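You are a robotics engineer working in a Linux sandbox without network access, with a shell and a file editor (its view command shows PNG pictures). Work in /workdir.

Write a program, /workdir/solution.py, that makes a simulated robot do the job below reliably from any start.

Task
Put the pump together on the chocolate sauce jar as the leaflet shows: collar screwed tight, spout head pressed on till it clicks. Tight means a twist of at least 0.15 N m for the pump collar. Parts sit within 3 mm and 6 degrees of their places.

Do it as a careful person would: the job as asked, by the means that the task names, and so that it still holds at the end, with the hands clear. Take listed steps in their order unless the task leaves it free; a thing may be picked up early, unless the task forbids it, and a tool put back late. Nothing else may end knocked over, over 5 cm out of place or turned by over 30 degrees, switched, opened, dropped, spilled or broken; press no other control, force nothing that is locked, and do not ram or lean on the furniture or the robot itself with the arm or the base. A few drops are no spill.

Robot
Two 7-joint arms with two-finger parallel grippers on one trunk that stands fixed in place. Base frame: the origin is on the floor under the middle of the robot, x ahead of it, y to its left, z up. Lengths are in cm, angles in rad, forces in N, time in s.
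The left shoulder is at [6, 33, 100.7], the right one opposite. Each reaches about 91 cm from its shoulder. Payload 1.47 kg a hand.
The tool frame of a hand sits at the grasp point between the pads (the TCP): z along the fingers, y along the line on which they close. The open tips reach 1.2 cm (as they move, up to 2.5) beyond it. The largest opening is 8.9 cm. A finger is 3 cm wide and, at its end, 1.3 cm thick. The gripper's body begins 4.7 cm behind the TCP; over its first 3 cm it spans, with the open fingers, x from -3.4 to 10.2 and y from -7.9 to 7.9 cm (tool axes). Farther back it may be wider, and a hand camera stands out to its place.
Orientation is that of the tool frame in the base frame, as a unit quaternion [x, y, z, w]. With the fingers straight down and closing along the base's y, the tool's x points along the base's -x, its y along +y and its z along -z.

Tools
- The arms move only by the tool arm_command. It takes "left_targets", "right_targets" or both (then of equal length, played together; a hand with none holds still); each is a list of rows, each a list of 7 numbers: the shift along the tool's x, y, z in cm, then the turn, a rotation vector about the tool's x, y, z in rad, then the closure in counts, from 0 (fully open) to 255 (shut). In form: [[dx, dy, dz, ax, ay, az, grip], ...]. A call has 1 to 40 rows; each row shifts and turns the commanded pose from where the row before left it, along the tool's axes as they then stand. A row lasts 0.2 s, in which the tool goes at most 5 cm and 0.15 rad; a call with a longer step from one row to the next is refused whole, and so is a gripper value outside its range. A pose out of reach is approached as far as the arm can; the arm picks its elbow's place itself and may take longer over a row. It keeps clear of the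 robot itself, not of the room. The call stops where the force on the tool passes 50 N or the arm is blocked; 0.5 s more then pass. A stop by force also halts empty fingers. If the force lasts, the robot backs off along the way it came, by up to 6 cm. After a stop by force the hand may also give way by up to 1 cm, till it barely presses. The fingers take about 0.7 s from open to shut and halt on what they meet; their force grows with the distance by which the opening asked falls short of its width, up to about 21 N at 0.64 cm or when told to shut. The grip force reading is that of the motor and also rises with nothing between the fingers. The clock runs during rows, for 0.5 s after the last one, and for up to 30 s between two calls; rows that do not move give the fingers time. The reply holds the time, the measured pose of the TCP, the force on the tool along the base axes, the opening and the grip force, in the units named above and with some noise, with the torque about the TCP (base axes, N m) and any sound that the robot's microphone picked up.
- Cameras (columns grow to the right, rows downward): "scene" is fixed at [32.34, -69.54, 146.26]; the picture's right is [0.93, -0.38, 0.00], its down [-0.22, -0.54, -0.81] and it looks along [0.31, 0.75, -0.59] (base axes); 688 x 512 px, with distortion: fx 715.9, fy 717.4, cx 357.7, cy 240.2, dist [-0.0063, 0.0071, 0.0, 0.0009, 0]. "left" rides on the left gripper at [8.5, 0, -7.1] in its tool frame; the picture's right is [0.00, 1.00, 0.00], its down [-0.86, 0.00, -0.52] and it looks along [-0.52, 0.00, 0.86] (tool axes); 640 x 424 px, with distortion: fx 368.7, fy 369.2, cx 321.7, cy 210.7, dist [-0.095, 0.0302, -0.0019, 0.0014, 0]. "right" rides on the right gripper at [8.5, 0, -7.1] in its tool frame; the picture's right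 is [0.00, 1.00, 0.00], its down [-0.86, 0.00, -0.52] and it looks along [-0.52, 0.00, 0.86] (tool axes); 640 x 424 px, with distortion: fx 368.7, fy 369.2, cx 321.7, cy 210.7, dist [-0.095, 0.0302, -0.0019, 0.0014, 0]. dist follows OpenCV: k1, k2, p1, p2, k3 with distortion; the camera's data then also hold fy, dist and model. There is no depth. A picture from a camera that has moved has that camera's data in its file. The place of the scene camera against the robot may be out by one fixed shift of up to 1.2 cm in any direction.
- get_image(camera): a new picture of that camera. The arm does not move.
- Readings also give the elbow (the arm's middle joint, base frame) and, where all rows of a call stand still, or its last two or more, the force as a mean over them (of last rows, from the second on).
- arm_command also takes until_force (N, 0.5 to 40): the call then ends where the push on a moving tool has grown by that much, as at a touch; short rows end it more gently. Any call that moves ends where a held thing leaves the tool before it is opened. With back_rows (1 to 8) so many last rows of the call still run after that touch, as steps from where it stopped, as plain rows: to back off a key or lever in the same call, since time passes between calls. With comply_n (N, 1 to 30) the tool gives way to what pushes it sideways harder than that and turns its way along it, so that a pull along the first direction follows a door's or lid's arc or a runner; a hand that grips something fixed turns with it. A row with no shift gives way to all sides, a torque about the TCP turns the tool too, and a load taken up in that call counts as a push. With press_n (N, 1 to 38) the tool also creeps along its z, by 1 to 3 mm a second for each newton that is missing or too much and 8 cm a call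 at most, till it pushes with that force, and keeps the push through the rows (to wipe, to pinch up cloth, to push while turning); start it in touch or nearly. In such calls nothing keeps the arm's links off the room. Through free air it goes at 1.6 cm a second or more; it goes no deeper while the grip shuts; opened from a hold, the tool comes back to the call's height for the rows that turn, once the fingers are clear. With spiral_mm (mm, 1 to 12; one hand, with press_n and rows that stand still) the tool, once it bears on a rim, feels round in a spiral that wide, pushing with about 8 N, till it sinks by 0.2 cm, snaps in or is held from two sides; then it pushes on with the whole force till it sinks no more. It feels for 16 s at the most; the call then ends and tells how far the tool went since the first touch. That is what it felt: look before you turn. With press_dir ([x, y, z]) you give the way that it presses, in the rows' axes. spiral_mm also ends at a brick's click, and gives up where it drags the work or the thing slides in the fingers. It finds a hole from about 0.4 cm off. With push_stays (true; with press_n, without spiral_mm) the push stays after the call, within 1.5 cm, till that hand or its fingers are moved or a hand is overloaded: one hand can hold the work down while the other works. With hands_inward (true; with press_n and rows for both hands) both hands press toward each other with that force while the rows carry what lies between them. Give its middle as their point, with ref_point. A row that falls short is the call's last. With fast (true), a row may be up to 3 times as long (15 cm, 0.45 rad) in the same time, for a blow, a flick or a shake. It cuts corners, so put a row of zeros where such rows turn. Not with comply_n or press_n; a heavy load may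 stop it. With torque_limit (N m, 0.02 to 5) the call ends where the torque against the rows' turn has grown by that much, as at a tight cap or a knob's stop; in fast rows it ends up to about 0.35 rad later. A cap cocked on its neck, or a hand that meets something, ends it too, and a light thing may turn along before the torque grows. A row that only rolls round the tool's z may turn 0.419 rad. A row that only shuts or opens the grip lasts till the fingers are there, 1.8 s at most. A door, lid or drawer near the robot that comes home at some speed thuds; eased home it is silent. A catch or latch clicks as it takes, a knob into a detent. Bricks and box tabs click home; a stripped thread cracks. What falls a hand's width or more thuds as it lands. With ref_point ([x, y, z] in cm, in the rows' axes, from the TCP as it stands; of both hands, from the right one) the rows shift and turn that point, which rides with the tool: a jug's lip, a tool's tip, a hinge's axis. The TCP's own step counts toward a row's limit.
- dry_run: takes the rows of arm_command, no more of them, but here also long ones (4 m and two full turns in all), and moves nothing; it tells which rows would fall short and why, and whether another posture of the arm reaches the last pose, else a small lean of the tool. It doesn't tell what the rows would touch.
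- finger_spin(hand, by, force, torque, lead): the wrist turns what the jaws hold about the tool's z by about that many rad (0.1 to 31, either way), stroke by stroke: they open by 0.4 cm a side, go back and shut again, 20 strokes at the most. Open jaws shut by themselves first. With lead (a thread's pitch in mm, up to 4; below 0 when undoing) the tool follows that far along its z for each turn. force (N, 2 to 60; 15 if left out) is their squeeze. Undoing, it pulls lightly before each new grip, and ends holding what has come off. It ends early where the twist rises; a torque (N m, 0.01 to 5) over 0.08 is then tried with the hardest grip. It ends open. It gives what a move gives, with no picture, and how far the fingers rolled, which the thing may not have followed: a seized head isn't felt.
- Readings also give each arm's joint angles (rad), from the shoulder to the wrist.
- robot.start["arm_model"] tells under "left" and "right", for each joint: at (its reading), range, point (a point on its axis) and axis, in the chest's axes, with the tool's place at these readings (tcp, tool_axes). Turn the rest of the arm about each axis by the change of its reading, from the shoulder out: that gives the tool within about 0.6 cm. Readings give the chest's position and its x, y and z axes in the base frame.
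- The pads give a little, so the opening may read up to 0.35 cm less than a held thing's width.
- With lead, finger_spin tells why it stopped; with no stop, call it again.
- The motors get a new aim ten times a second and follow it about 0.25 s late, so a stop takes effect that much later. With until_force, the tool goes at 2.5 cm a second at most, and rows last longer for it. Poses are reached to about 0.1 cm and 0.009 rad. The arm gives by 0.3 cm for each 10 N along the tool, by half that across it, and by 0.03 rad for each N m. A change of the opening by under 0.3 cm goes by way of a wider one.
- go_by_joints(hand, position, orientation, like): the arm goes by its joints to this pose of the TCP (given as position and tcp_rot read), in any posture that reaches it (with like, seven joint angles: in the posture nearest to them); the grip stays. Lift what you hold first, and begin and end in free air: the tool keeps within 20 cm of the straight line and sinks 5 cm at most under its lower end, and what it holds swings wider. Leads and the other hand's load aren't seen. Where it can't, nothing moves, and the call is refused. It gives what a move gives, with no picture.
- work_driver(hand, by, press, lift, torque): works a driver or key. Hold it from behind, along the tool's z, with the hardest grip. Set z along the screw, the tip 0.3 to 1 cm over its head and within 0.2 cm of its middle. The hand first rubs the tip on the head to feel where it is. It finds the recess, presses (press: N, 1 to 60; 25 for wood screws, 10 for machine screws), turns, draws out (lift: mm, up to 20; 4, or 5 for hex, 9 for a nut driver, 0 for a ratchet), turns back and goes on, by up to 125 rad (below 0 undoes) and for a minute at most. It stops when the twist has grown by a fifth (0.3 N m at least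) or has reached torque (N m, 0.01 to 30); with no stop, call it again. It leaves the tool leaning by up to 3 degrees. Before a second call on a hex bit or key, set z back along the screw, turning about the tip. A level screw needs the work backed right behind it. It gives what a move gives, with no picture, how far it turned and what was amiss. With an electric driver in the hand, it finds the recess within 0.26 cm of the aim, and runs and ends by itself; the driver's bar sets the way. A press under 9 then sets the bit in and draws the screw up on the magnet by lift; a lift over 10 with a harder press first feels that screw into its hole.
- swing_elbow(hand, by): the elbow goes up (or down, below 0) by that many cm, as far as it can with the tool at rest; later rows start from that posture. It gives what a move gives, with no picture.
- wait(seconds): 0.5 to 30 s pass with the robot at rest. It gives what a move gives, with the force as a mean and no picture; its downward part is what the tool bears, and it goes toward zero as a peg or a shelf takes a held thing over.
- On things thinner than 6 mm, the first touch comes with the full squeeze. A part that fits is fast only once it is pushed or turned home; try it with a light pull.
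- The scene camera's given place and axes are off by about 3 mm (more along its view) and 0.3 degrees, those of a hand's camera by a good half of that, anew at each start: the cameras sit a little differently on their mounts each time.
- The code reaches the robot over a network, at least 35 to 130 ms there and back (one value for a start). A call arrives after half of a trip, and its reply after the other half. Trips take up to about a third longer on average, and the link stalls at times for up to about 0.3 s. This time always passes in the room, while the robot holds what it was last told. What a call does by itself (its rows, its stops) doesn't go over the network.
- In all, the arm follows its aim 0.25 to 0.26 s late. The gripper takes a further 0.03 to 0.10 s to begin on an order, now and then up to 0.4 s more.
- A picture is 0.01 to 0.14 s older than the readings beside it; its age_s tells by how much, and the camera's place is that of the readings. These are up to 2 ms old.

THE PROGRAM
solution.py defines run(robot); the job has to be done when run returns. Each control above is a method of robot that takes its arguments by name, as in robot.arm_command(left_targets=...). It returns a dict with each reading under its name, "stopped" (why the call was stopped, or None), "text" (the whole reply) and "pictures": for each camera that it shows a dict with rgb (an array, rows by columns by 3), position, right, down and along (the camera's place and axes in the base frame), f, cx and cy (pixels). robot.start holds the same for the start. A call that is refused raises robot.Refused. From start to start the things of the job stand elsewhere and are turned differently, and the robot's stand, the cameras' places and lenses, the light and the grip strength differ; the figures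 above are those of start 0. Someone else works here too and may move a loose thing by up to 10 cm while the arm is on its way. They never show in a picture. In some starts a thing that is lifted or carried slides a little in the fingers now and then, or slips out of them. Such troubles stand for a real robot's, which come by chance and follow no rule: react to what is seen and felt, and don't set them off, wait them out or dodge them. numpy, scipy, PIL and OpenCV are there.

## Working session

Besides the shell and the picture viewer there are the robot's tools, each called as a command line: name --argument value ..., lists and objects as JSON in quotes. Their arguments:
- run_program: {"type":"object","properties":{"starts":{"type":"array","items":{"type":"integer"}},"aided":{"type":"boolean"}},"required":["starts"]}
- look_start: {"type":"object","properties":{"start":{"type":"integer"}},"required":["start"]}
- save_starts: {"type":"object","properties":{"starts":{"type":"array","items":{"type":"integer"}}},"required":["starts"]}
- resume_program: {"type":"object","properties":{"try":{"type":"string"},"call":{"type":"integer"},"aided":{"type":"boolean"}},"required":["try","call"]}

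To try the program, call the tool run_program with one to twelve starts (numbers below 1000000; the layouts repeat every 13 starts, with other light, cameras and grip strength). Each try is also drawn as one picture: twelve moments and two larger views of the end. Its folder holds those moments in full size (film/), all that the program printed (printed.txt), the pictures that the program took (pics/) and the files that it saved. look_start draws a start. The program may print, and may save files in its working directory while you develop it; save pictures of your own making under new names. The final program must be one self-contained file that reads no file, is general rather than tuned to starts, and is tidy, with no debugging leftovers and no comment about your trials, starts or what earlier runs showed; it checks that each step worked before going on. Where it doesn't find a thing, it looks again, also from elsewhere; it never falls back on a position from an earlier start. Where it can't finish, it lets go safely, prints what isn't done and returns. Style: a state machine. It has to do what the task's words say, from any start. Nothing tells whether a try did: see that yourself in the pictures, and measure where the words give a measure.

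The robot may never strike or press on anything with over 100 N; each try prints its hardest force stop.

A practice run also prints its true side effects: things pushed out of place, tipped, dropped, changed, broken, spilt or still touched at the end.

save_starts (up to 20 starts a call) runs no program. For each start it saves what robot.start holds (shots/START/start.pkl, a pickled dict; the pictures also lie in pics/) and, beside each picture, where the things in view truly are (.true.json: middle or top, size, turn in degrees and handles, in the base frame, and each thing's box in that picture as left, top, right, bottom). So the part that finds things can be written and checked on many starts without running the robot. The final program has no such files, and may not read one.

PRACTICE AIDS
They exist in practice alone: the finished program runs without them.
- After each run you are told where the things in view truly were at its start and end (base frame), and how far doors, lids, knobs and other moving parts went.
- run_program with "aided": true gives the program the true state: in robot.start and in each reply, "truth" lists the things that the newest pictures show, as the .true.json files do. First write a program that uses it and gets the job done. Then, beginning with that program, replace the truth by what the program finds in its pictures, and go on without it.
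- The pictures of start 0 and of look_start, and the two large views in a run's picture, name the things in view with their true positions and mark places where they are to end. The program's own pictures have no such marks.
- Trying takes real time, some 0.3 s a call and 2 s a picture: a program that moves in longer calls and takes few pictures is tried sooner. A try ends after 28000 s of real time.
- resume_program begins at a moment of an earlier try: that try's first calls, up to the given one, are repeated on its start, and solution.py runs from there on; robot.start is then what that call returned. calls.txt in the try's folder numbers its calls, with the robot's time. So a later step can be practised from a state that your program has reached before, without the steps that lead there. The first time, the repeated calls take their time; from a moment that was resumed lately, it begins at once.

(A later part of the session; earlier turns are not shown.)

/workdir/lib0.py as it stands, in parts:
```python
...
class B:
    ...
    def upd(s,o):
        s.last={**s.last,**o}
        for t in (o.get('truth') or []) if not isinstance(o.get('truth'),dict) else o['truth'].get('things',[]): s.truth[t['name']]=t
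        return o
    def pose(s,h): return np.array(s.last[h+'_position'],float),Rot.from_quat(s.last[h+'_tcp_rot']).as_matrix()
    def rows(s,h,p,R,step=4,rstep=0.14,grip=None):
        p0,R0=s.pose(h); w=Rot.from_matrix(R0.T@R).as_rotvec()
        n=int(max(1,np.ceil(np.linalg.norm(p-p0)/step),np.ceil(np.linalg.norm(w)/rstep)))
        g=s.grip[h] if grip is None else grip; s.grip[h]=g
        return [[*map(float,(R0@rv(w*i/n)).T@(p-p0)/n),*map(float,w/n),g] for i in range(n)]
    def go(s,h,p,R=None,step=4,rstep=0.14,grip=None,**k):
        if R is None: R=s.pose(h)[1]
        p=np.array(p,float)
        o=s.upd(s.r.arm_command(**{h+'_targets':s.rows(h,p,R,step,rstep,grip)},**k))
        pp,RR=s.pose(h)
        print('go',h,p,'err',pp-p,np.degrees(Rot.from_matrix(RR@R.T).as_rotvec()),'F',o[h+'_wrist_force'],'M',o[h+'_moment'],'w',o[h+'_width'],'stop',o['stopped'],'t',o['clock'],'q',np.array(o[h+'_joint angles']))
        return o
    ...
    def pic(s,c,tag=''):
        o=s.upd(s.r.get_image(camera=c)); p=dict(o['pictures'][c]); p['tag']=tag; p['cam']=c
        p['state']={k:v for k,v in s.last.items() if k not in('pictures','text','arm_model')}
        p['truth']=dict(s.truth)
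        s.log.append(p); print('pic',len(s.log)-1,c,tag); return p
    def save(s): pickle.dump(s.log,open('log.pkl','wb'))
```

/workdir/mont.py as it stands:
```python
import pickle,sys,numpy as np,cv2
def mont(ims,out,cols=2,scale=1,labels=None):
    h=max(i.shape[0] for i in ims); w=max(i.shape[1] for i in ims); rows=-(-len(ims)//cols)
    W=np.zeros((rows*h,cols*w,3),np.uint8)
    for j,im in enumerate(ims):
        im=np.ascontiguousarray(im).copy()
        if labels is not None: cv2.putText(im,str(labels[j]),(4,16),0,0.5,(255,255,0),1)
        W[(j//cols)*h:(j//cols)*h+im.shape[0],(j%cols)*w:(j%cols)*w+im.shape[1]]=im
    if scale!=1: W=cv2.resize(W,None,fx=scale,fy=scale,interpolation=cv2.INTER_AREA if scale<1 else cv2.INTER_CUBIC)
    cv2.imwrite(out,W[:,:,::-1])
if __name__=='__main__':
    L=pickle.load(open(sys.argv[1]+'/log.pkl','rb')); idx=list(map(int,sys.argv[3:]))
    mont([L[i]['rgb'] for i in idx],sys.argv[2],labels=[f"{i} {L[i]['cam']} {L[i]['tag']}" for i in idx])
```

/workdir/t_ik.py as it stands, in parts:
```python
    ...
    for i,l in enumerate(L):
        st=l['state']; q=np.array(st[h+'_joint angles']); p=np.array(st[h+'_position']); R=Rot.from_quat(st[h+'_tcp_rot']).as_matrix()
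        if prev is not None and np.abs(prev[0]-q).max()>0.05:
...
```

```bash
cd /workdir; cat > crop.py <<'E'
import pickle,sys,numpy as np,cv2
from mont import mont
L=pickle.load(open(sys.argv[1]+'/log.pkl','rb'))
ims=[];lab=[]
for a in sys.argv[3:]:
    v=a.split(','); i,x,y,r=map(int,v[:4]); g=float(v[4]) if len(v)>4 else 1
    im=cv2.getRectSubPix(L[i]['rgb'],(2*r,2*r),(x-.5,y-.5)); im=(255*(im/255.)**g).astype(np.uint8)
    ims.append(cv2.resize(im,(440,440),interpolation=cv2.INTER_CUBIC)); lab.append(a)
mont(ims,sys.argv[2],cols=3,labels=lab)
E
python3 crop.py runs/002_start0 v/a.png 5,322,215,55 8,322,205,75 7,325,212,35 15,320,220,90,0.6 20,320,225,70,0.5 15,292,148,45
```

```text
(no output)
```

View /workdir/v/a.png

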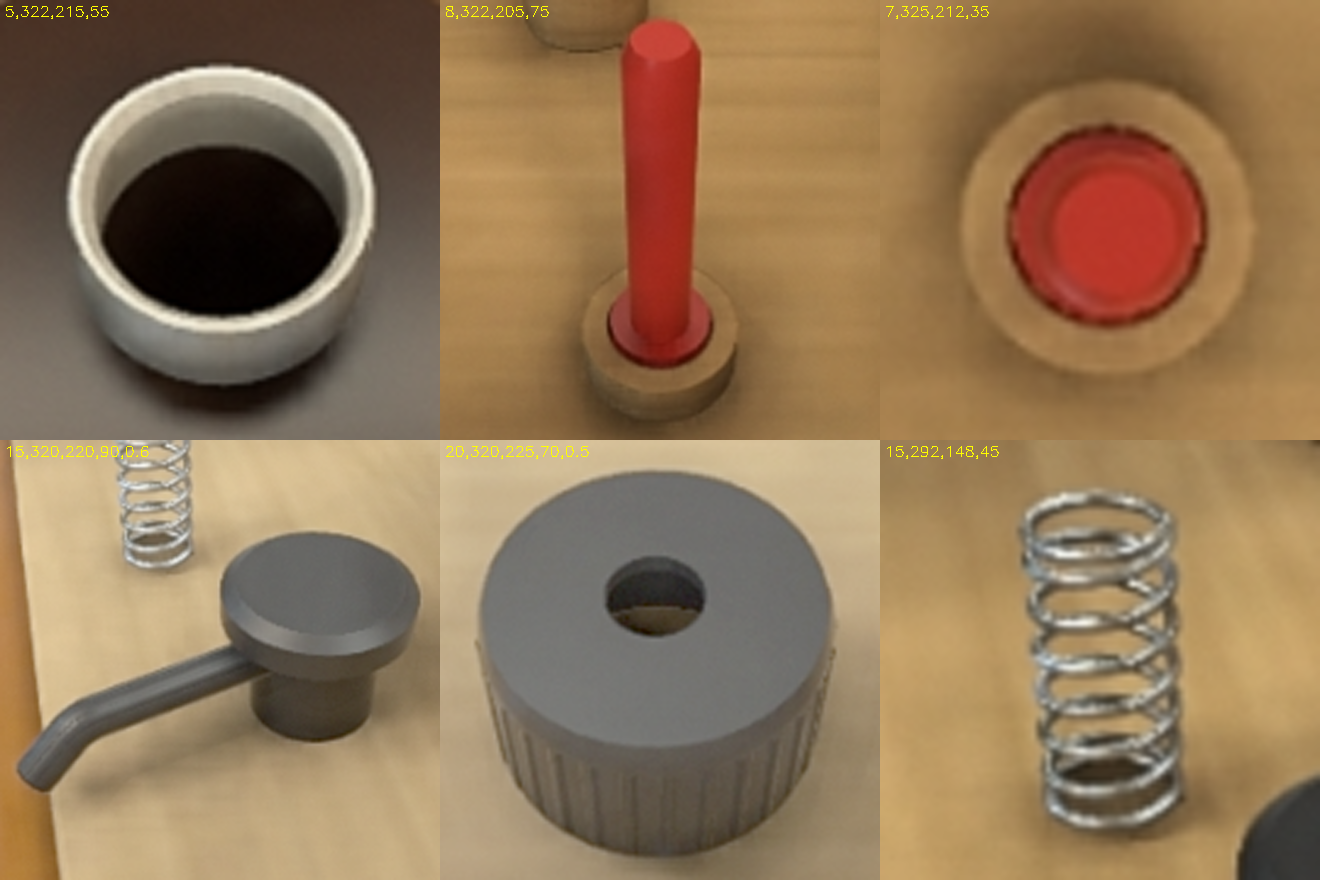

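```bash
cd /workdir; cat > kin2.py <<'E'
import numpy as np, pickle
from scipy.spatial.transform import Rotation as Rot
UP=np.array([0,0,1.])
def rv(v): return Rot.from_rotvec(v).as_matrix()
def tool(az,tilt):
    az=np.radians(az); tilt=np.radians(tilt)
    u=np.array([np.cos(az),np.sin(az),0])
    z=u*np.sin(tilt)-UP*np.cos(tilt); x=u*np.cos(tilt)+UP*np.sin(tilt)
    return np.c_[x,np.cross(z,x),z]
class Arm:
    def __init__(s,start,h):
        m=start['arm_model'][h]; chest=np.array(start['chest position'])
        s.side=1 if h=='left' else -1
        s.at=np.array(m['at']); s.lo,s.hi=np.array(m['range']).T; s.pt=np.array(m['point'])+chest
        s.ax=np.array(m['axis']); s.ax/=np.linalg.norm(s.ax,axis=1)[:,None]
        s.K=np.array([np.cross(np.eye(3),a) for a in s.ax]); s.K2=s.K@s.K
        s.tcp=np.array(m['tcp'])+chest; s.R=np.array(m['tool_axes']).T
    def fk(s,q):
        n=len(q); R=np.tile(np.eye(3),(n,1,1)); t=np.zeros((n,3)); P=np.empty((n,7,3)); A=np.empty((n,7,3))
        d=q-s.at; sn=np.sin(d)[...,None,None]; cs=1-np.cos(d)[...,None,None]
        for i in range(7):
            P[:,i]=R@s.pt[i]+t; A[:,i]=R@s.ax[i]
            R=R@(np.eye(3)+sn[:,i]*s.K[i]+cs[:,i]*s.K2[i]); t=P[:,i]-R@s.pt[i]
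        return R@s.tcp+t,R@s.R,P,A
    def jac(s,pp,P,A): return np.concatenate([np.cross(A,pp[:,None]-P)/30,A],2).transpose(0,2,1)
    def ik(s,p,R,q,n=40):
        for _ in range(n):
            pp,RR,P,A=s.fk(q)
            e=np.c_[(p-pp)/30,Rot.from_matrix(R@RR.transpose(0,2,1)).as_rotvec()]
            J=s.jac(pp,P,A); JT=J.transpose(0,2,1)
            d=(JT@np.linalg.solve(J@JT+1e-3*np.eye(6),e[...,None]))[...,0]
            d*=np.minimum(1,0.4/(np.abs(d).max(1,keepdims=True)+1e-9))
            q=np.clip(q+d,s.lo,s.hi)
        return q,np.abs(e).max(1),np.linalg.svd(J,compute_uv=False)[:,-1]
    def swivel(s,q):
        P=s.fk(q)[2]; a=P[:,5]-P[:,0]; a/=np.linalg.norm(a,axis=1)[:,None]
        o=np.cross(UP,a); o/=np.linalg.norm(o,axis=1)[:,None]; u=np.cross(a,o); e=P[:,3]-P[:,0]
        return np.degrees(np.arctan2(s.side*(e*o).sum(1),(e*u).sum(1)))
E
cat > t2.py <<'E'
from kin2 import *
np.set_printoptions(precision=2,suppress=True,linewidth=200)
s=pickle.load(open('shots/0/start.pkl','rb'))
a=Arm(s,'left'); rng=np.random.default_rng(0)
for p,daz,tilt in [((69.5,6,92),0,45),((69.5,6,92),0,35),((69.5,6,92),0,85),((62,20,80),0,40),((56,9,78),0,40)]:
    az=np.degrees(np.arctan2(p[1]-33,p[0]-6))+daz
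    q0=rng.uniform(a.lo,a.hi,(600,7)); q0[:,1]=np.abs(q0[:,1]); q0[:,0]/=3; q0[:,2]/=2
    q,e,sv=a.ik(np.array(p),tool(az,tilt),q0)
    ok=(e<1e-3)&(q[:,1]>0); q=q[ok]; sv=sv[ok]; sw=a.swivel(q)
    print(p,daz,tilt)
    seen=set()
    for i in np.argsort(sw):
        k=(int(sw[i]//20),int(q[i,4]//1.0),q[i,5]>0)
        if -20<sw[i]<100 and k not in seen:
            seen.add(k)
            # swing
            out=[]
            for sg in(1,-1):
                qq=q[i:i+1]; m=9; mm=9
                for d in range(5,46,5):
                    qq,e2,s2=a.ik(np.array(p),tool(az+sg*d,tilt),qq,4); m=min(m,s2[0]); mm=min(mm,(qq-a.lo).min(),(a.hi-qq).min())
                out+=[m,mm,a.swivel(qq)[0]]
            print('  sw %4.0f'%sw[i],q[i],'sv %.3f'%sv[i],a.fk(q[i:i+1])[2][0,3],np.array(out))
E
python3 t2.py
```

```text
(69.5, 6, 92) 0 45
  sw  -20 [ 1.06  0.59 -0.65  1.81  1.34  0.19 -1.03] sv 0.163 [ 18.53  17.31 122.69] [  0.16   0.84 -66.97   0.18   1.32 -16.6 ]
  sw  -19 [ 0.66  0.69 -0.52  1.37 -2.28 -0.46  2.46] sv 0.164 [ 25.19  21.51 120.36] [   0.01    0.   -114.98    0.03    0.54  -13.21]
  sw   -8 [ 0.76  0.5  -0.29  1.86  1.    0.03 -0.83] sv 0.131 [ 20.43  21.3  123.97] [  0.14   0.92 -61.72   0.13   1.31   1.03]
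  sw   -5 [ 0.68  0.49 -0.2   1.88  0.86 -0.   -0.72] sv 0.133 [ 20.88  22.36 124.2 ] [  0.15   0.94 -59.84   0.13   1.29   8.45]
  sw   -3 [ 0.44  0.67 -0.08  1.29 -3.   -0.4   3.03] sv 0.241 [ 26.33  23.94 120.48] [   0.01    0.   -114.83    0.06    0.01   31.62]
  sw   -0 [ 0.4   0.46  0.    1.96 -0.   -0.06 -0.  ] sv 0.180 [ 22.3   26.06 124.64] [  0.19   1.17 -43.64   0.19   1.17  43.62]
  sw    0 [ 0.4   0.46  0.    1.96 -0.02 -0.06  0.02] sv 0.180 [ 22.33  26.15 124.64] [  0.19   1.18 -43.     0.19   1.16  44.25]
  sw    2 [ 0.37  0.67  0.06  1.29  3.03 -0.4  -3.05] sv 0.245 [ 26.59  24.55 120.48] [  0.06   0.   -32.15   0.01   0.   114.54]
  sw    3 [ 0.36  0.67  0.09  1.29  2.98 -0.4  -3.01] sv 0.238 [ 26.65  24.69 120.48] [  0.06   0.04 -30.29   0.01   0.   114.54]
  sw    6 [ 0.1   0.49  0.23  1.87 -0.9   0.01  0.76] sv 0.132 [ 24.12  29.96 124.13] [ 0.13  1.29 -6.04  0.15  0.93 60.41]
  sw    8 [ 0.04  0.5   0.3   1.86 -1.01  0.04  0.83] sv 0.131 [ 24.46  30.78 123.96] [ 0.13  1.31 -0.66  0.14  0.91 61.79]
  sw   20 [-0.26  0.59  0.66  1.81 -1.34  0.19  1.03] sv 0.164 [ 26.01  34.92 122.67] [ 0.18  1.32 16.79  0.16  0.84 67.02]
  sw   22 [ 0.11  0.7   0.6   1.39  2.18 -0.48 -2.38] sv 0.156 [ 27.84  27.69 120.23] [  0.03   0.51  18.74   0.01   0.   114.76]
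  sw   30 [ 0.    0.75  0.78  1.43  1.95 -0.54 -2.24] sv 0.146 [ 28.72  29.26 119.59] [  0.04   0.44  30.51   0.01   0.   115.06]
  sw   40 [-0.11  0.85  1.    1.46  1.73 -0.66 -2.14] sv 0.153 [ 30.14  31.3  118.05] [  0.05   0.37  40.88   0.01   0.   115.41]
  sw   40 [-0.54  0.82  1.08  1.8  -1.62  0.46  1.07] sv 0.250 [ 28.16  40.84 118.97] [ 0.27  1.27 35.33  0.23  0.74 74.66]
  sw   65 [-0.68  1.15  1.41  1.81 -1.85  0.77  1.01] sv 0.351 [ 30.35  45.87 112.  ] [ 0.37  0.94 57.04  0.32  0.58 86.28]
  sw   72 [-0.25  1.2   1.49  1.45  1.32 -1.01 -2.17] sv 0.220 [ 33.93  34.79 110.85] [  0.04   0.26  61.96   0.01   0.   116.84]
  sw   84 [-0.25  1.34  1.64  1.43  1.2  -1.14 -2.24] sv 0.244 [ 34.86  34.94 107.74] [  0.03   0.21  70.92   0.01   0.   117.74]
  sw   89 [-0.7   1.49  1.65  1.84 -2.06  1.08  0.89] sv 0.433 [ 31.74  47.68 103.39] [  0.43   0.59  81.18   0.37   0.38 101.85]
(69.5, 6, 92) 0 35
  sw  -19 [ 0.98  0.57 -0.64  1.77  0.79  0.36 -0.54] sv 0.277 [ 19.29  18.6  123.13] [  0.29   1.08 -50.76   0.27   1.39  -9.74]
  sw  -18 [ 0.54  0.9  -0.39  0.89 -2.71 -0.79  2.92] sv 0.147 [ 29.25  21.29 115.15] [   0.      0.   -109.89    0.03    0.26  -26.2 ]
  sw    0 [ 0.39  0.46  0.01  1.83 -0.01  0.24  0.01] sv 0.260 [ 22.38  26.15 124.61] [  0.26   1.33 -20.8    0.26   1.33  21.79]
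  sw    7 [ 0.35  0.89  0.15  0.88  2.98 -0.78 -3.05] sv 0.149 [ 30.14  23.39 115.25] [  0.03   0.1    1.66   0.     0.   -66.68]
  sw   20 [ 0.24  0.9   0.44  0.9   2.65 -0.8  -2.89] sv 0.146 [ 30.66  24.59 115.11] [  0.03   0.29  29.64   0.     0.   109.6 ]
  sw   21 [-0.22  0.59  0.69  1.77 -0.84  0.38  0.57] sv 0.281 [ 25.87  34.04 122.85] [ 0.28  1.4  11.97  0.29  1.06 52.68]
  sw   28 [-0.34  0.66  0.86  1.75 -1.02  0.46  0.67] sv 0.297 [ 26.88  36.26 121.68] [ 0.3   1.42 19.72  0.3   0.97 59.03]
  sw   41 [ 0.09  0.98  0.87  0.96  2.19 -0.89 -2.67] sv 0.140 [ 31.76  26.68 114.22] [  0.03   0.29  49.05   0.     0.   110.33]
  sw   41 [-0.49  0.82  1.09  1.72 -1.26  0.61  0.76] sv 0.325 [ 28.49  39.63 119.05] [ 0.33  1.27 32.06  0.32  0.86 68.19]
  sw   52 [ 0.02  1.05  1.08  0.98  1.96 -0.96 -2.59] sv 0.139 [ 32.52  27.76 113.17] [  0.02   0.27  53.74   0.01   0.   -64.59]
  sw   60 [-0.59  1.06  1.37  1.71 -1.52  0.85  0.81] sv 0.368 [ 30.54  43.31 114.03] [ 0.35  1.03 50.31  0.35  0.7  80.58]
  sw   63 [-0.02  1.13  1.27  1.    1.77 -1.05 -2.54] sv 0.140 [ 33.29  28.57 111.75] [  0.02   0.26  57.17   0.01   0.   112.82]
  sw   81 [-0.05  1.28  1.56  1.01  1.48 -1.2  -2.53] sv 0.147 [ 34.33  29.1  108.99] [  0.02   0.23  61.86   0.01   0.   113.57]
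  sw   89 [-0.61  1.46  1.69  1.72 -1.86  1.22  0.77] sv 0.429 [ 32.76  45.41 104.65] [  0.39   0.62  80.73   0.36   0.45 101.26]
(69.5, 6, 92) 0 85
  sw  -19 [ 0.72  0.89 -0.42  1.97  0.02 -1.15  0.31] sv 0.428 [ 26.71  17.51 115.46] [  0.17   0.54 -21.59   0.2    0.25 -23.66]
  sw    1 [ 0.38  0.84  0.03  1.97 -0.   -1.15 -0.02] sv 0.425 [ 29.41  23.47 116.44] [ 0.19  0.41  3.14  0.19  0.44 -0.31]
  sw   22 [ 0.03  0.91  0.48  1.97 -0.03 -1.15 -0.37] sv 0.428 [ 31.86  29.77 115.1 ] [ 0.2   0.22 27.09  0.17  0.55 25.44]
  sw   41 [-0.2   1.05  0.81  1.98 -0.05 -1.14 -0.67] sv 0.432 [ 33.44  34.68 112.13] [ 0.21  0.11 45.33  0.11  0.59 41.49]
  sw   60 [-0.37  1.26  1.09  1.98 -0.06 -1.13 -0.99] sv 0.428 [ 34.41  38.89 107.35] [  0.21   0.03  63.87   0.21   0.13 106.49]
  sw   83 [-0.48  1.56  1.36  1.99 -0.07 -1.11 -1.4 ] sv 0.421 [ 34.41  41.83 100.05] [ 0.21  0.   86.28  0.37  0.35 93.17]
(62, 20, 80) 0 40
  sw  -20 [ 0.98  0.59 -0.66  2.07  2.17  0.19 -1.82] sv 0.170 [ 19.62  18.48 122.85] [  0.14   0.57 -17.22   0.19   0.95 -20.38]
  sw  -20 [ 0.7   0.58 -0.66  2.28 -0.77 -0.48  0.86] sv 0.181 [ 23.09  22.9  122.9 ] [  0.2    0.84 -35.12   0.15   0.72 -19.65]
  sw   -5 [ 0.47  0.5  -0.16  1.95  2.61 -0.   -2.48] sv 0.149 [ 22.95  25.34 123.96] [  0.17   0.   -33.84   0.11   0.59   9.09]
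  sw   -1 [ 0.28  0.5  -0.03  1.91  3.02 -0.04 -2.99] sv 0.175 [ 23.99  28.05 123.91] [  0.18   0.   -33.84   0.17   0.    86.66]
  sw    0 [ 0.23  0.48  0.    2.36  0.   -0.39 -0.  ] sv 0.210 [ 23.63  28.92 124.35] [  0.16   0.8  -51.54   0.16   0.8   51.34]
  sw    1 [ 0.19  0.5   0.02  1.9  -3.05 -0.04  3.04] sv 0.176 [ 24.28  29.28 123.91] [  0.18   0.   -86.67   0.18   0.    33.8 ]
  sw    1 [ 0.16  0.5   0.04  1.91 -2.95 -0.04  2.92] sv 0.173 [ 24.38  29.87 123.92] [  0.16   0.   -86.67   0.18   0.    33.8 ]
  sw    5 [-0.03  0.5   0.18  1.96 -2.57  0.    2.44] sv 0.147 [ 24.59  32.67 123.96] [ 0.12  0.62 -6.8   0.16  0.   33.8 ]
  sw   20 [-0.25  0.59  0.67  2.27  0.78 -0.48 -0.87] sv 0.181 [ 25.85  34.67 122.83] [ 0.15  0.71 20.46  0.2   0.84 34.88]
  sw   22 [-0.57  0.6   0.71  2.08 -2.15  0.21  1.78] sv 0.177 [ 24.62  40.8  122.58] [ 0.2   0.95 22.4   0.13  0.64 14.94]
  sw   36 [-0.48  0.77  0.99  2.2   1.01 -0.65 -1.26] sv 0.196 [ 28.    39.47 119.69] [ 0.21  0.46 40.73  0.18  0.92 27.77]
  sw   45 [-0.92  0.89  1.12  2.15 -2.09  0.52  1.45] sv 0.274 [ 24.43  49.49 117.27] [ 0.3   0.97 44.58  0.11  0.9  58.7 ]
  sw   46 [-0.57  0.92  1.14  2.16  1.05 -0.77 -1.42] sv 0.225 [ 29.25  42.34 116.78] [ 0.24  0.34 50.47  0.11  0.97 21.51]
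  sw   64 [-0.67  1.18  1.33  2.11  1.04 -0.99 -1.65] sv 0.285 [ 30.83  46.04 110.66] [ 0.31  0.15 66.66  0.12  0.   88.09]
  sw   65 [-1.06  1.2   1.31  2.2  -2.13  0.78  1.26] sv 0.356 [ 23.93  54.81 110.11] [ 0.38  0.87 63.77  0.23  0.73 69.79]
  sw   77 [-0.7   1.38  1.45  2.08  0.99 -1.14 -1.78] sv 0.329 [ 31.49  47.49 105.8 ] [ 0.35  0.02 78.74  0.18  0.   90.44]
  sw   88 [-0.7   1.54  1.55  2.05  0.93 -1.27 -1.9 ] sv 0.365 [ 31.75  47.89 101.41] [ 0.35  0.   85.04  0.23  0.   94.5 ]
  sw   89 [-1.15  1.6   1.46  2.24 -2.25  1.09  1.04] sv 0.442 [22.78 57.53 99.41] [ 0.46  0.47 89.4   0.35  0.42 90.26]
(56, 9, 78) 0 40
  sw  -20 [ 0.91  0.6  -0.62  2.37 -0.59 -0.55  0.69] sv 0.227 [ 20.69  18.93 122.46] [  0.25   0.76 -38.36   0.18   0.75 -18.05]
  sw  -16 [ 1.09  0.55 -0.55  2.09  2.42  0.17 -2.12] sv 0.184 [ 17.31  17.24 123.3 ] [  0.19   0.1  -32.45   0.19   0.74 -14.25]
  sw   -2 [ 0.53  0.49 -0.07  2.    3.01  0.04 -2.97] sv 0.182 [ 21.97  23.94 124.15] [  0.19   0.   -34.86   0.11   0.    82.17]
  sw    0 [ 0.45  0.51  0.    2.42 -0.   -0.48 -0.  ] sv 0.236 [ 22.95  24.86 123.79] [  0.12   0.75 -53.09   0.12   0.75  53.06]
  sw    0 [ 0.44  0.51  0.01  2.42  0.01 -0.48 -0.01] sv 0.236 [ 22.98  24.92 123.79] [  0.12   0.75 -53.37   0.13   0.75  52.78]
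  sw    1 [ 0.39  0.49  0.04  2.   -3.05  0.04  3.03] sv 0.183 [ 22.88  25.8  124.15] [  0.15   0.   -81.55   0.19   0.    34.82]
  sw    2 [ 0.33  0.49  0.09  2.   -2.96  0.05  2.9 ] sv 0.181 [ 23.23  26.65 124.14] [  0.06   0.   -82.66   0.19   0.    34.82]
  sw   20 [-0.03  0.61  0.63  2.36  0.6  -0.55 -0.71] sv 0.227 [ 26.27  30.51 122.37] [ 0.18  0.74 19.04  0.25  0.77 38.16]
  sw   21 [-0.33  0.6   0.68  2.12 -2.33  0.23  1.98] sv 0.198 [ 25.85  36.24 122.66] [ 0.21  0.79 20.55  0.19  0.29 27.66]
  sw   41 [-0.68  0.84  1.05  2.2  -2.2   0.47  1.6 ] sv 0.270 [ 27.29  44.2  118.24] [ 0.29  0.87 41.81  0.08  0.84  8.02]
  sw   44 [-0.35  0.9   1.07  2.27  0.91 -0.78 -1.25] sv 0.248 [ 30.54  37.01 117.07] [ 0.26  0.35 48.63  0.22  0.85 31.61]
  sw   61 [-0.46  1.15  1.27  2.22  0.94 -0.97 -1.51] sv 0.291 [ 32.76  40.65 111.26] [ 0.31  0.15 65.23  0.08  0.77 21.44]
  sw   61 [-0.86  1.16  1.26  2.25 -2.21  0.74  1.35] sv 0.346 [ 27.8   50.46 111.  ] [ 0.37  0.84 62.39  0.17  0.84 61.13]
  sw   81 [-0.52  1.46  1.44  2.16  0.9  -1.2  -1.76] sv 0.352 [ 33.94  42.91 103.34] [ 0.37  0.   82.21  0.17  0.   85.34]
  sw   83 [-0.96  1.52  1.39  2.29 -2.28  1.01  1.13] sv 0.420 [ 27.05  54.01 101.39] [ 0.44  0.54 85.56  0.3   0.54 81.  ]
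```

```bash
cd /workdir; cat > lib1.py <<'E'
HOME=np.array([-0.6,1.05,1.35,1.8,-1.6,0.75,0.9])
CAMP=np.array([8.5,0,-7.1]); CAMR=np.array([[0,1,0],[-0.8562,0,-0.5166],[-0.5166,0,0.8562]]).T
def campose(c,pt,roll):
    al=np.array(pt,float)-c; al/=np.linalg.norm(al); r=np.cross(al,UP); r/=np.linalg.norm(r)
    C=np.c_[r,np.cross(al,r),al]@rv([0,0,np.radians(roll)]); R=C@CAMR.T
    return np.array(c)-R@CAMP,R
def best(a,p,R,n=150):
    rng=np.random.default_rng(0); q0=np.clip(HOME+rng.normal(0,1,(n,7))*[.4,.3,.4,.4,1.5,.8,1.5],a.lo,a.hi)
    q,e,sv=a.ik(np.array(p,float),R,q0); sw=a.swivel(q); m=np.minimum(q-a.lo,a.hi-q).min(1)
    sc=np.minimum(sv,.3)*5+np.minimum(m,.6)-np.abs(sw-55)/60-10*(e>1e-3)-3*(q[:,1]<0)
    i=sc.argmax(); return q[i],sc[i]
def jgo(b,arms,h,p,R):
    q,sc=best(arms[h],p,R)
    o=b.upd(b.r.go_by_joints(hand=h,position=list(map(float,p)),orientation=list(map(float,Rot.from_matrix(R).as_quat())),like=list(map(float,q))))
    print('jgo',h,np.array(p),'sc %.2f'%sc,q,'got',np.array(o[h+'_joint angles']),'t',o['clock'],o['stopped'],'err',b.pose(h)[0]-p)
E
cat lib0.py kin2.py lib1.py > solution.py; cat >> solution.py <<'E'
def run(robot):
    b=B(robot); arms={h:Arm(robot.start,h) for h in('left','right')}
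    jgo(b,arms,'left',[52,25,105],tool(-20,40))
    p,R=campose(np.array([42,-30,108.]),[42,10,105],90)
    jgo(b,arms,'right',p,R)
    print(robot.dry_run(left_targets=b.rows('left',np.array([60,15,100]),tool(0,45))))
    print(robot.dry_run(left_targets=b.rows('left',np.array([100,15,100]),tool(0,45))))
    b.go('left',[54,12,105],tool(0,60)); b.pic('right','side'); b.pic('scene')
    for g in(64,128,192,255):
        b.go('left',[54,12,105],tool(0,60),grip=g); b.pic('right',f'side {g}'); b.pic('left',f'own {g}')
    b.go('left',[54,12,105],tool(0,60)@rv([0,0,np.pi/2]),grip=0); b.pic('right','face'); b.pic('scene')
    for g in(64,128,192,255):
        b.go('left',[54,12,105],grip=g); b.pic('right',f'face {g}')
    b.go('left',[54,12,105],tool(0,60),grip=0)
    b.go('left',[54,12,105],tool(0,60)@rv([0,0,-np.pi/2]),grip=0); b.pic('right','back'); b.pic('scene')
    b.go('left',[54,12,105],grip=128); b.pic('right','back 128')
    b.save()
E
python3 - <<'E'
import sys; sys.path.insert(0,'/workdir')
exec(open('/workdir/solution.py').read())
s=pickle.load(open('/workdir/shots/0/start.pkl','rb')); a=Arm(s,'right')
for roll in range(0,360,45):
    p,R=campose(np.array([42,-30,108.]),[42,10,105],roll); print(roll,p,R[:,2],best(a,p,R))
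E
```

```text
0 [ 42.   -19.83 103.62] [0.   0.89 0.45] (array([-1.64,  1.14,  1.36,  2.49,  0.93,  1.21, -2.39]), np.float64(1.9680224789197227))
45 [ 39.45 -19.75 104.67] [0.37 0.88 0.3 ] (array([-1.45,  1.05,  1.06,  2.64, -1.82, -1.  ,  0.89]), np.float64(2.0084925639027125))
90 [ 38.39 -19.56 107.22] [ 0.52  0.85 -0.06] (array([-1.96,  1.22,  1.7 ,  2.67, -2.36, -0.37,  2.54]), np.float64(1.7271396305844877))
135 [ 39.45 -19.37 109.76] [ 0.37  0.83 -0.43] (array([-2.3 ,  1.12,  2.42,  2.77,  0.36,  0.6 ,  1.07]), np.float64(1.876741757934292))
180 [ 42.   -19.29 110.82] [ 0.    0.82 -0.58] (array([-1.95,  0.88,  2.17,  2.32,  0.23,  1.07,  1.8 ]), np.float64(2.0793325404983847))
225 [ 44.55 -19.37 109.76] [-0.37  0.83 -0.43] (array([-1.48,  0.83,  1.72,  1.96,  0.31,  1.45,  2.35]), np.float64(2.08450776619142))
270 [ 45.61 -19.56 107.22] [-0.52  0.85 -0.06] (array([-1.23,  0.94,  1.4 ,  1.86,  0.5 ,  1.61,  2.88]), np.float64(1.675731320934144))
315 [ 44.55 -19.75 104.67] [-0.37  0.88  0.3 ] (array([-0.78,  1.24,  1.03,  1.59, -2.39, -1.54,  0.19]), np.float64(1.6199529528707743))
```

```bash
cd /workdir; sed -i 's/\[42,10,105\],90)/[42,10,105],180)/' solution.py; tail -20 solution.py | head -5
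```

```text
    q,sc=best(arms[h],p,R)
    o=b.upd(b.r.go_by_joints(hand=h,position=list(map(float,p)),orientation=list(map(float,Rot.from_matrix(R).as_quat())),like=list(map(float,q))))
    print('jgo',h,np.array(p),'sc %.2f'%sc,q,'got',np.array(o[h+'_joint angles']),'t',o['clock'],o['stopped'],'err',b.pose(h)[0]-p)
def run(robot):
    b=B(robot); arms={h:Arm(robot.start,h) for h in('left','right')}
```

run_program --starts '[0]' --aided true

```text
start 0: the program ran to its end; ended at 35 s after 36 calls; force stops 0; side effects: none; picture: runs/003_start0/film.png
truly, at the start (base frame, cm): pump barrel middle [67.7, -9.6, 76.3], turned 143.0 degrees; pump spring middle [55.9, 9.7, 76.8], turned -17.0 degrees; pump plunger middle [62.5, 20.0, 79.0], turned -90.0 degrees; pump collar middle [73.6, -24.6, 76.2], turned -16.0 degrees; spout head middle [56.0, 3.3, 76.3], turned -75.0 degrees; chocolate sauce jar middle [69.5, 6.0, 81.7], turned -90.0 degrees; sauce pump board middle [73.5, 6.0, 76.1], turned -90.0 degrees
truly, at the end (base frame, cm): pump barrel middle [67.7, -9.6, 76.3], turned 143.0 degrees; pump spring middle [55.9, 9.7, 76.8], turned -17.0 degrees; pump plunger middle [62.5, 20.0, 79.0], turned -90.0 degrees; pump collar middle [73.6, -24.6, 76.2], turned -16.0 degrees; spout head middle [56.0, 3.3, 76.3], turned -75.0 degrees; chocolate sauce jar middle [69.5, 6.0, 81.7], turned -90.0 degrees; sauce pump board middle [73.5, 6.0, 76.1], turned -90.0 degrees
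36  2.4  -1.68  0.68  1.77]
pic 0 right side
pic 1 scene 
go left [ 54.  12. 105.] err [-0.05 -0.05  0.01] [ 0.07  0.25 -0.36] F [0.5, 0.2, -0.2] M [0.02, 0.0, 0.0] w 6.69 stop None t 13.6 q [-1.77  0.4   2.35  2.4  -1.67  0.67  1.75]
pic 2 right side 64
pic 3 left own 64
go left [ 54.  12. 105.] err [-0.05 -0.06  0.  ] [-0.06 -0.26  0.1 ] F [0.4, -0.5, 0.1] M [-0.01, -0.03, -0.02] w 4.4 stop None t 15.0 q [-1.77  0.4   2.36  2.4  -1.68  0.68  1.77]
pic 4 right side 128
pic 5 left own 128
go left [ 54.  12. 105.] err [-0.05 -0.02 -0.02] [0.14 0.25 0.21] F [-0.4, 0.2, 0.3] M [-0.02, 0.0, -0.03] w 2.18 stop None t 16.5 q [-1.77  0.4   2.36  2.4  -1.67  0.68  1.76]
pic 6 right side 192
pic 7 left own 192
go left [ 54.  12. 105.] err [-0.05  0.   -0.03] [-0.03 -0.16 -0.41] F [1.0, 0.0, 0.4] M [-0.02, -0.04, 0.01] w 0.0 stop None t 17.9 q [-1.77  0.4   2.35  2.4  -1.69  0.67  1.77]
pic 8 right side 255
pic 9 left own 255
go left [ 54.  12. 105.] err [ 0.   -0.04 -0.02] [-0.36  0.13 -0.02] F [-0.3, 0.1, -1.0] M [-0.01, -0.02, 0.03] w 8.88 stop None t 21.1 q [-1.82  0.38  2.4   2.4  -1.67  0.65  0.2 ]
pic 10 right face
pic 11 scene 
go left [ 54.  12. 105.] err [ 0.01  0.01 -0.06] [-0.04 -0.04  0.07] F [0.3, 0.8, -0.1] M [0.0, 0.02, -0.02] w 6.68 stop None t 22.3 q [-1.82  0.38  2.4   2.4  -1.67  0.65  0.2 ]
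pic 12 right face 64
go left [ 54.  12. 105.] err [0.   0.01 0.06] [0. 0. 0.] F [-0.2, 0.1, 0.4] M [0.0, 0.02, -0.02] w 4.38 stop None t 23.4 q [-1.82  0.38  2.4   2.4  -1.66  0.65  0.2 ]
pic 13 right face 128
go left [ 54.  12. 105.] err [ 0.    0.   -0.03] [0. 0. 0.] F [1.0, -0.1, 0.3] M [0.02, -0.01, -0.01] w 2.18 stop None t 24.8 q [-1.82  0.38  2.4   2.4  -1.67  0.65  0.2 ]
pic 14 right face 192
go left [ 54.  12. 105.] err [ 0.    0.   -0.02] [0. 0. 0.] F [0.1, -0.1, 0.3] M [0.01, 0.01, 0.03] w 0.0 stop None t 25.9 q [-1.82  0.38  2.4   2.4  -1.67  0.65  0.2 ]
pic 15 right face 255
go left [ 54.  12. 105.] err [-0.07  0.01 -0.03] [ 0.24 -0.    0.27] F [-0.2, -0.1, 0.1] M [0.02, 0.0, -0.04] w 8.87 stop None t 29.0 q [-1.76  0.4   2.36  2.4  -1.67  0.69  1.76]
go left [ 54.  12. 105.] err [-0.07  0.05  0.12] [ 0.01 -0.02 -0.18] F [0.4, 0.0, 0.1] M [0.02, 0.04, 0.02] w 8.87 stop None t 32.8 q [-0.97  1.35  2.04  2.47 -2.12  1.63  3.05]
pic 16 right back
pic 17 scene 
go left [ 54.  12. 105.] err [ 0.05 -0.1   0.  ] [0. 0. 0.] F [0.1, -0.3, 0.6] M [-0.02, 0.0, 0.02] w 4.42 stop None t 35.0 q [-0.96  1.35  2.04  2.46 -2.12  1.63  3.06]
pic 18 right back 128
```

```bash
cd /workdir; head -8 runs/003_start0/printed.txt | cut -c1-900; python3 mont.py runs/003_start0 v/a.png 0 8 10 15 16 1
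```

```text
jgo left [ 52  25 105] sc 2.09 [-1.84  0.93  2.15  2.45 -1.11  0.76  0.57] got [-1.84  0.93  2.15  2.45 -1.11  0.76  0.56] t 4.8 None err [-0.01  0.05  0.05]
jgo right [ 42.   -19.29 110.82] sc 2.08 [-1.95  0.88  2.17  2.32  0.23  1.07  1.8 ] got [-1.96  0.88  2.18  2.32  0.24  1.07  1.8 ] t 10.5 None err [-0.01 -0.01 -0.01]
{'stopped': None, 'text': 'every row is in reach', 'every row is in reach': '', 'truth': [{'name': 'pump barrel', 'centre': [67.7, -9.6, 76.3], 'size': [3.6, 3.6, 12.3], 'yaw': 143.0, 'tilt': 87, 'foot_top_z': [74.1, 78.5]}, {'name': 'pump spring', 'centre': [55.9, 9.7, 76.8], 'size': [1.8, 1.8, 4.0], 'yaw': -17.0, 'tilt': 0, 'foot_top_z': [74.8, 78.8]}, {'name': 'pump plunger', 'centre': [62.5, 20.0, 79.0], 'size': [2.0, 2.0, 8.5], 'yaw': -90.0, 'tilt': 0, 'foot_top_z': [74.8, 83.3]}, {'name': 'pump collar', 'centre': [73.6, -24.6, 76.2], 'size': [4.8, 4.8, 2.9], 'yaw': -16.0, 'tilt': 0, 'foot_top_z': [74.8, 77.7]}, {'name': 'spout head', 'centre': [56.0, 3.3, 76.3], 'size': [3.8, 8.2, 3.1], 'yaw': -75.0, 'tilt': 0, 'foot_top_z': [74.8, 77.9]}, {'name': 'chocolate sauce jar', 'centre': [69.5, 6.0, 81.7], 'size': [11.2, 11.2, 13.9], 'yaw': -90.0, 'tilt': 0, 'foot_top_z': [74.8, 88.7]}, {
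{'stopped': None, 'text': 'left hand would fall short: row 11, 12, 13 (row 11: the arm is stretched; short by 2.0 cm and 0.017 rad; no clear posture reaches the last pose from here)', 'left hand would fall short': 'row 11, 12, 13 (row 11: the arm is stretched; short by 2.0 cm and 0.017 rad; no clear posture reaches the last pose from here)', 'truth': [{'name': 'pump barrel', 'centre': [67.7, -9.6, 76.3], 'size': [3.6, 3.6, 12.3], 'yaw': 143.0, 'tilt': 87, 'foot_top_z': [74.1, 78.5]}, {'name': 'pump spring', 'centre': [55.9, 9.7, 76.8], 'size': [1.8, 1.8, 4.0], 'yaw': -17.0, 'tilt': 0, 'foot_top_z': [74.8, 78.8]}, {'name': 'pump plunger', 'centre': [62.5, 20.0, 79.0], 'size': [2.0, 2.0, 8.5], 'yaw': -90.0, 'tilt': 0, 'foot_top_z': [74.8, 83.3]}, {'name': 'pump collar', 'centre': [73.6, -24.6, 76.2], 'size': [4.8, 4.8, 2.9], 'yaw': -16.0, 'tilt': 0, 'foot_top_z': [74.8, 77.7]}, {'name': 's
go left [ 54.  12. 105.] err [0.16 0.12 0.05] [-0.07 -0.26  0.35] F [0.3, 0.6, -0.2] M [-0.06, 0.0, 0.0] w 8.87 stop None t 12.1 q [-1.77  0.39  2.36  2.4  -1.68  0.68  1.77]
pic 0 right side
pic 1 scene 
go left [ 54.  12. 105.] err [-0.05 -0.05  0.01] [ 0.07  0.25 -0.36] F [0.5, 0.2, -0.2] M [0.02, 0.0, 0.0] w 6.69 stop None t 13.6 q [-1.77  0.4   2.35  2.4  -1.67  0.67  1.75]
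```

View /workdir/v/a.png

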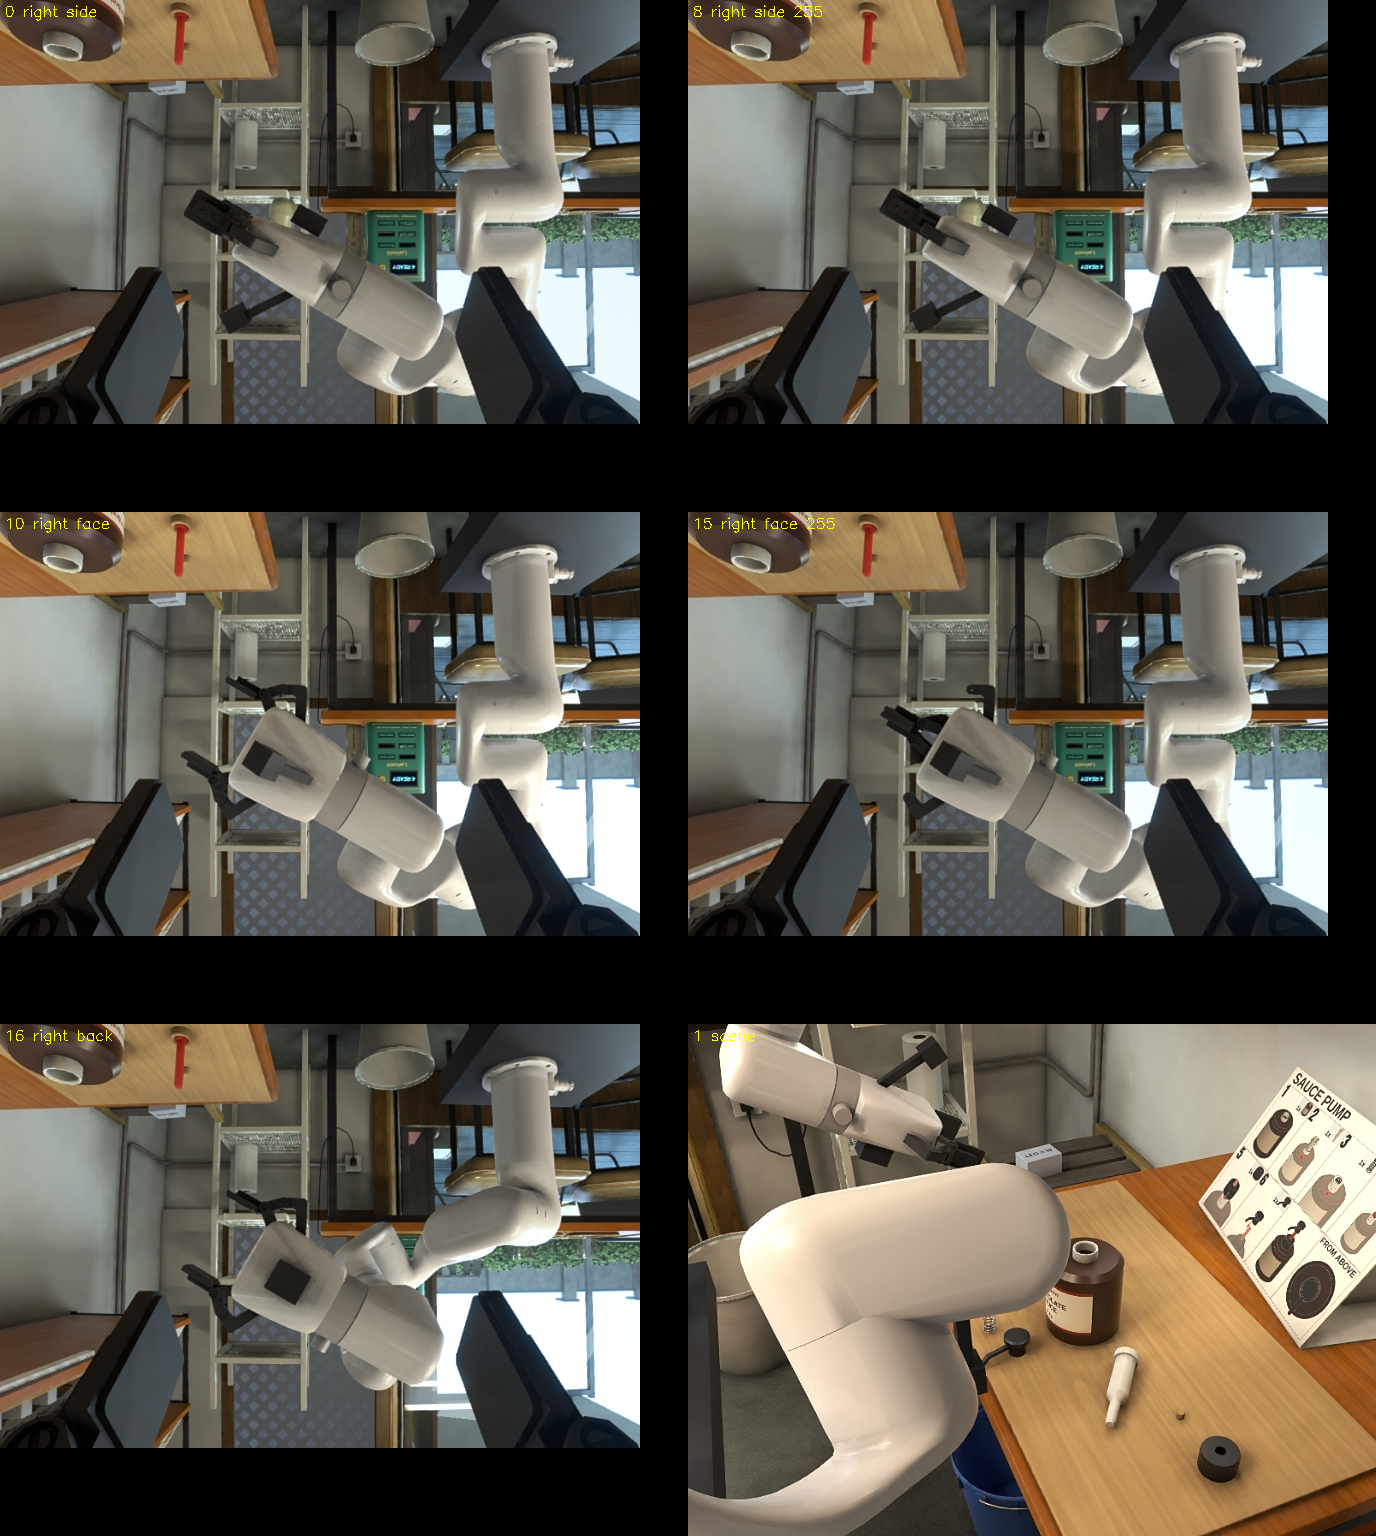

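```bash
cd /workdir; cat > cam.py <<'E'
import numpy as np,cv2,pickle
from scipy.spatial.transform import Rotation as Rot
np.set_printoptions(precision=2,suppress=True,linewidth=200)
def proj(p,X):
    X=np.asarray(X,float); d=X-p['position']; z=d@p['along']; x=d@p['right']/z; y=d@p['down']/z
    k1,k2,p1,p2,k3=p['dist']; r=x*x+y*y; g=1+r*(k1+r*(k2+r*k3))
    return np.stack([p['f']*(x*g+2*p1*x*y+p2*(r+2*x*x))+p['cx'],p['fy']*(y*g+p1*(r+2*y*y)+2*p2*x*y)+p['cy']],-1)
def pose(l,h): return np.array(l['state'][h+'_position']),Rot.from_quat(l['state'][h+'_tcp_rot']).as_matrix()
def rect(l,o,u,v,ur,vr,s=24,g=1,grid=2):
    U,V=np.meshgrid(np.arange(ur[0],ur[1],1/s),np.arange(vr[0],vr[1],1/s))
    m=proj(l,o+U[...,None]*u+V[...,None]*v).astype(np.float32)
    im=cv2.remap(l['rgb'],m[...,0],m[...,1],cv2.INTER_CUBIC); im=(255*(im/255.)**g).astype(np.uint8)
    ov=im.copy()
    for a in np.arange(np.ceil(ur[0]/grid)*grid,ur[1],grid):
        x=int(round((a-ur[0])*s)); cv2.line(ov,(x,0),(x,im.shape[0]),(0,255,0) if a else (255,0,0),1); cv2.putText(im,'%g'%a,(x+2,im.shape[0]-4),0,.4,(255,255,0),1)
    for a in np.arange(np.ceil(vr[0]/grid)*grid,vr[1],grid):
        y=int(round((a-vr[0])*s)); cv2.line(ov,(0,y),(im.shape[1],y),(0,255,0) if a else (255,0,0),1); cv2.putText(im,'%g'%a,(2,y-2),0,.4,(255,255,0),1)
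    return cv2.addWeighted(im,.7,ov,.3,0)
E
cat > t3.py <<'E'
from cam import *; from mont import mont
L=pickle.load(open('runs/003_start0/log.pkl','rb'))
ims=[]
for i,k in[(0,0),(8,0),(10,1),(15,1)]:
    p,R=pose(L[i],'left'); ims.append(rect(L[i],p,R[:,2],R[:,k],(-24,4),(-10,12),g=.6))
mont(ims,'v/a.png')
ims=[]
for i in[10,12,13,14,15]:
    p,R=pose(L[i],'left'); ims.append(rect(L[i],p+R[:,0]*1.0,R[:,2],R[:,1],(-7,4),(-9,9),s=25,g=.5,grid=1))
mont(ims,'v/b.png',cols=5)
E
python3 t3.py
```

```text
(no output)
```

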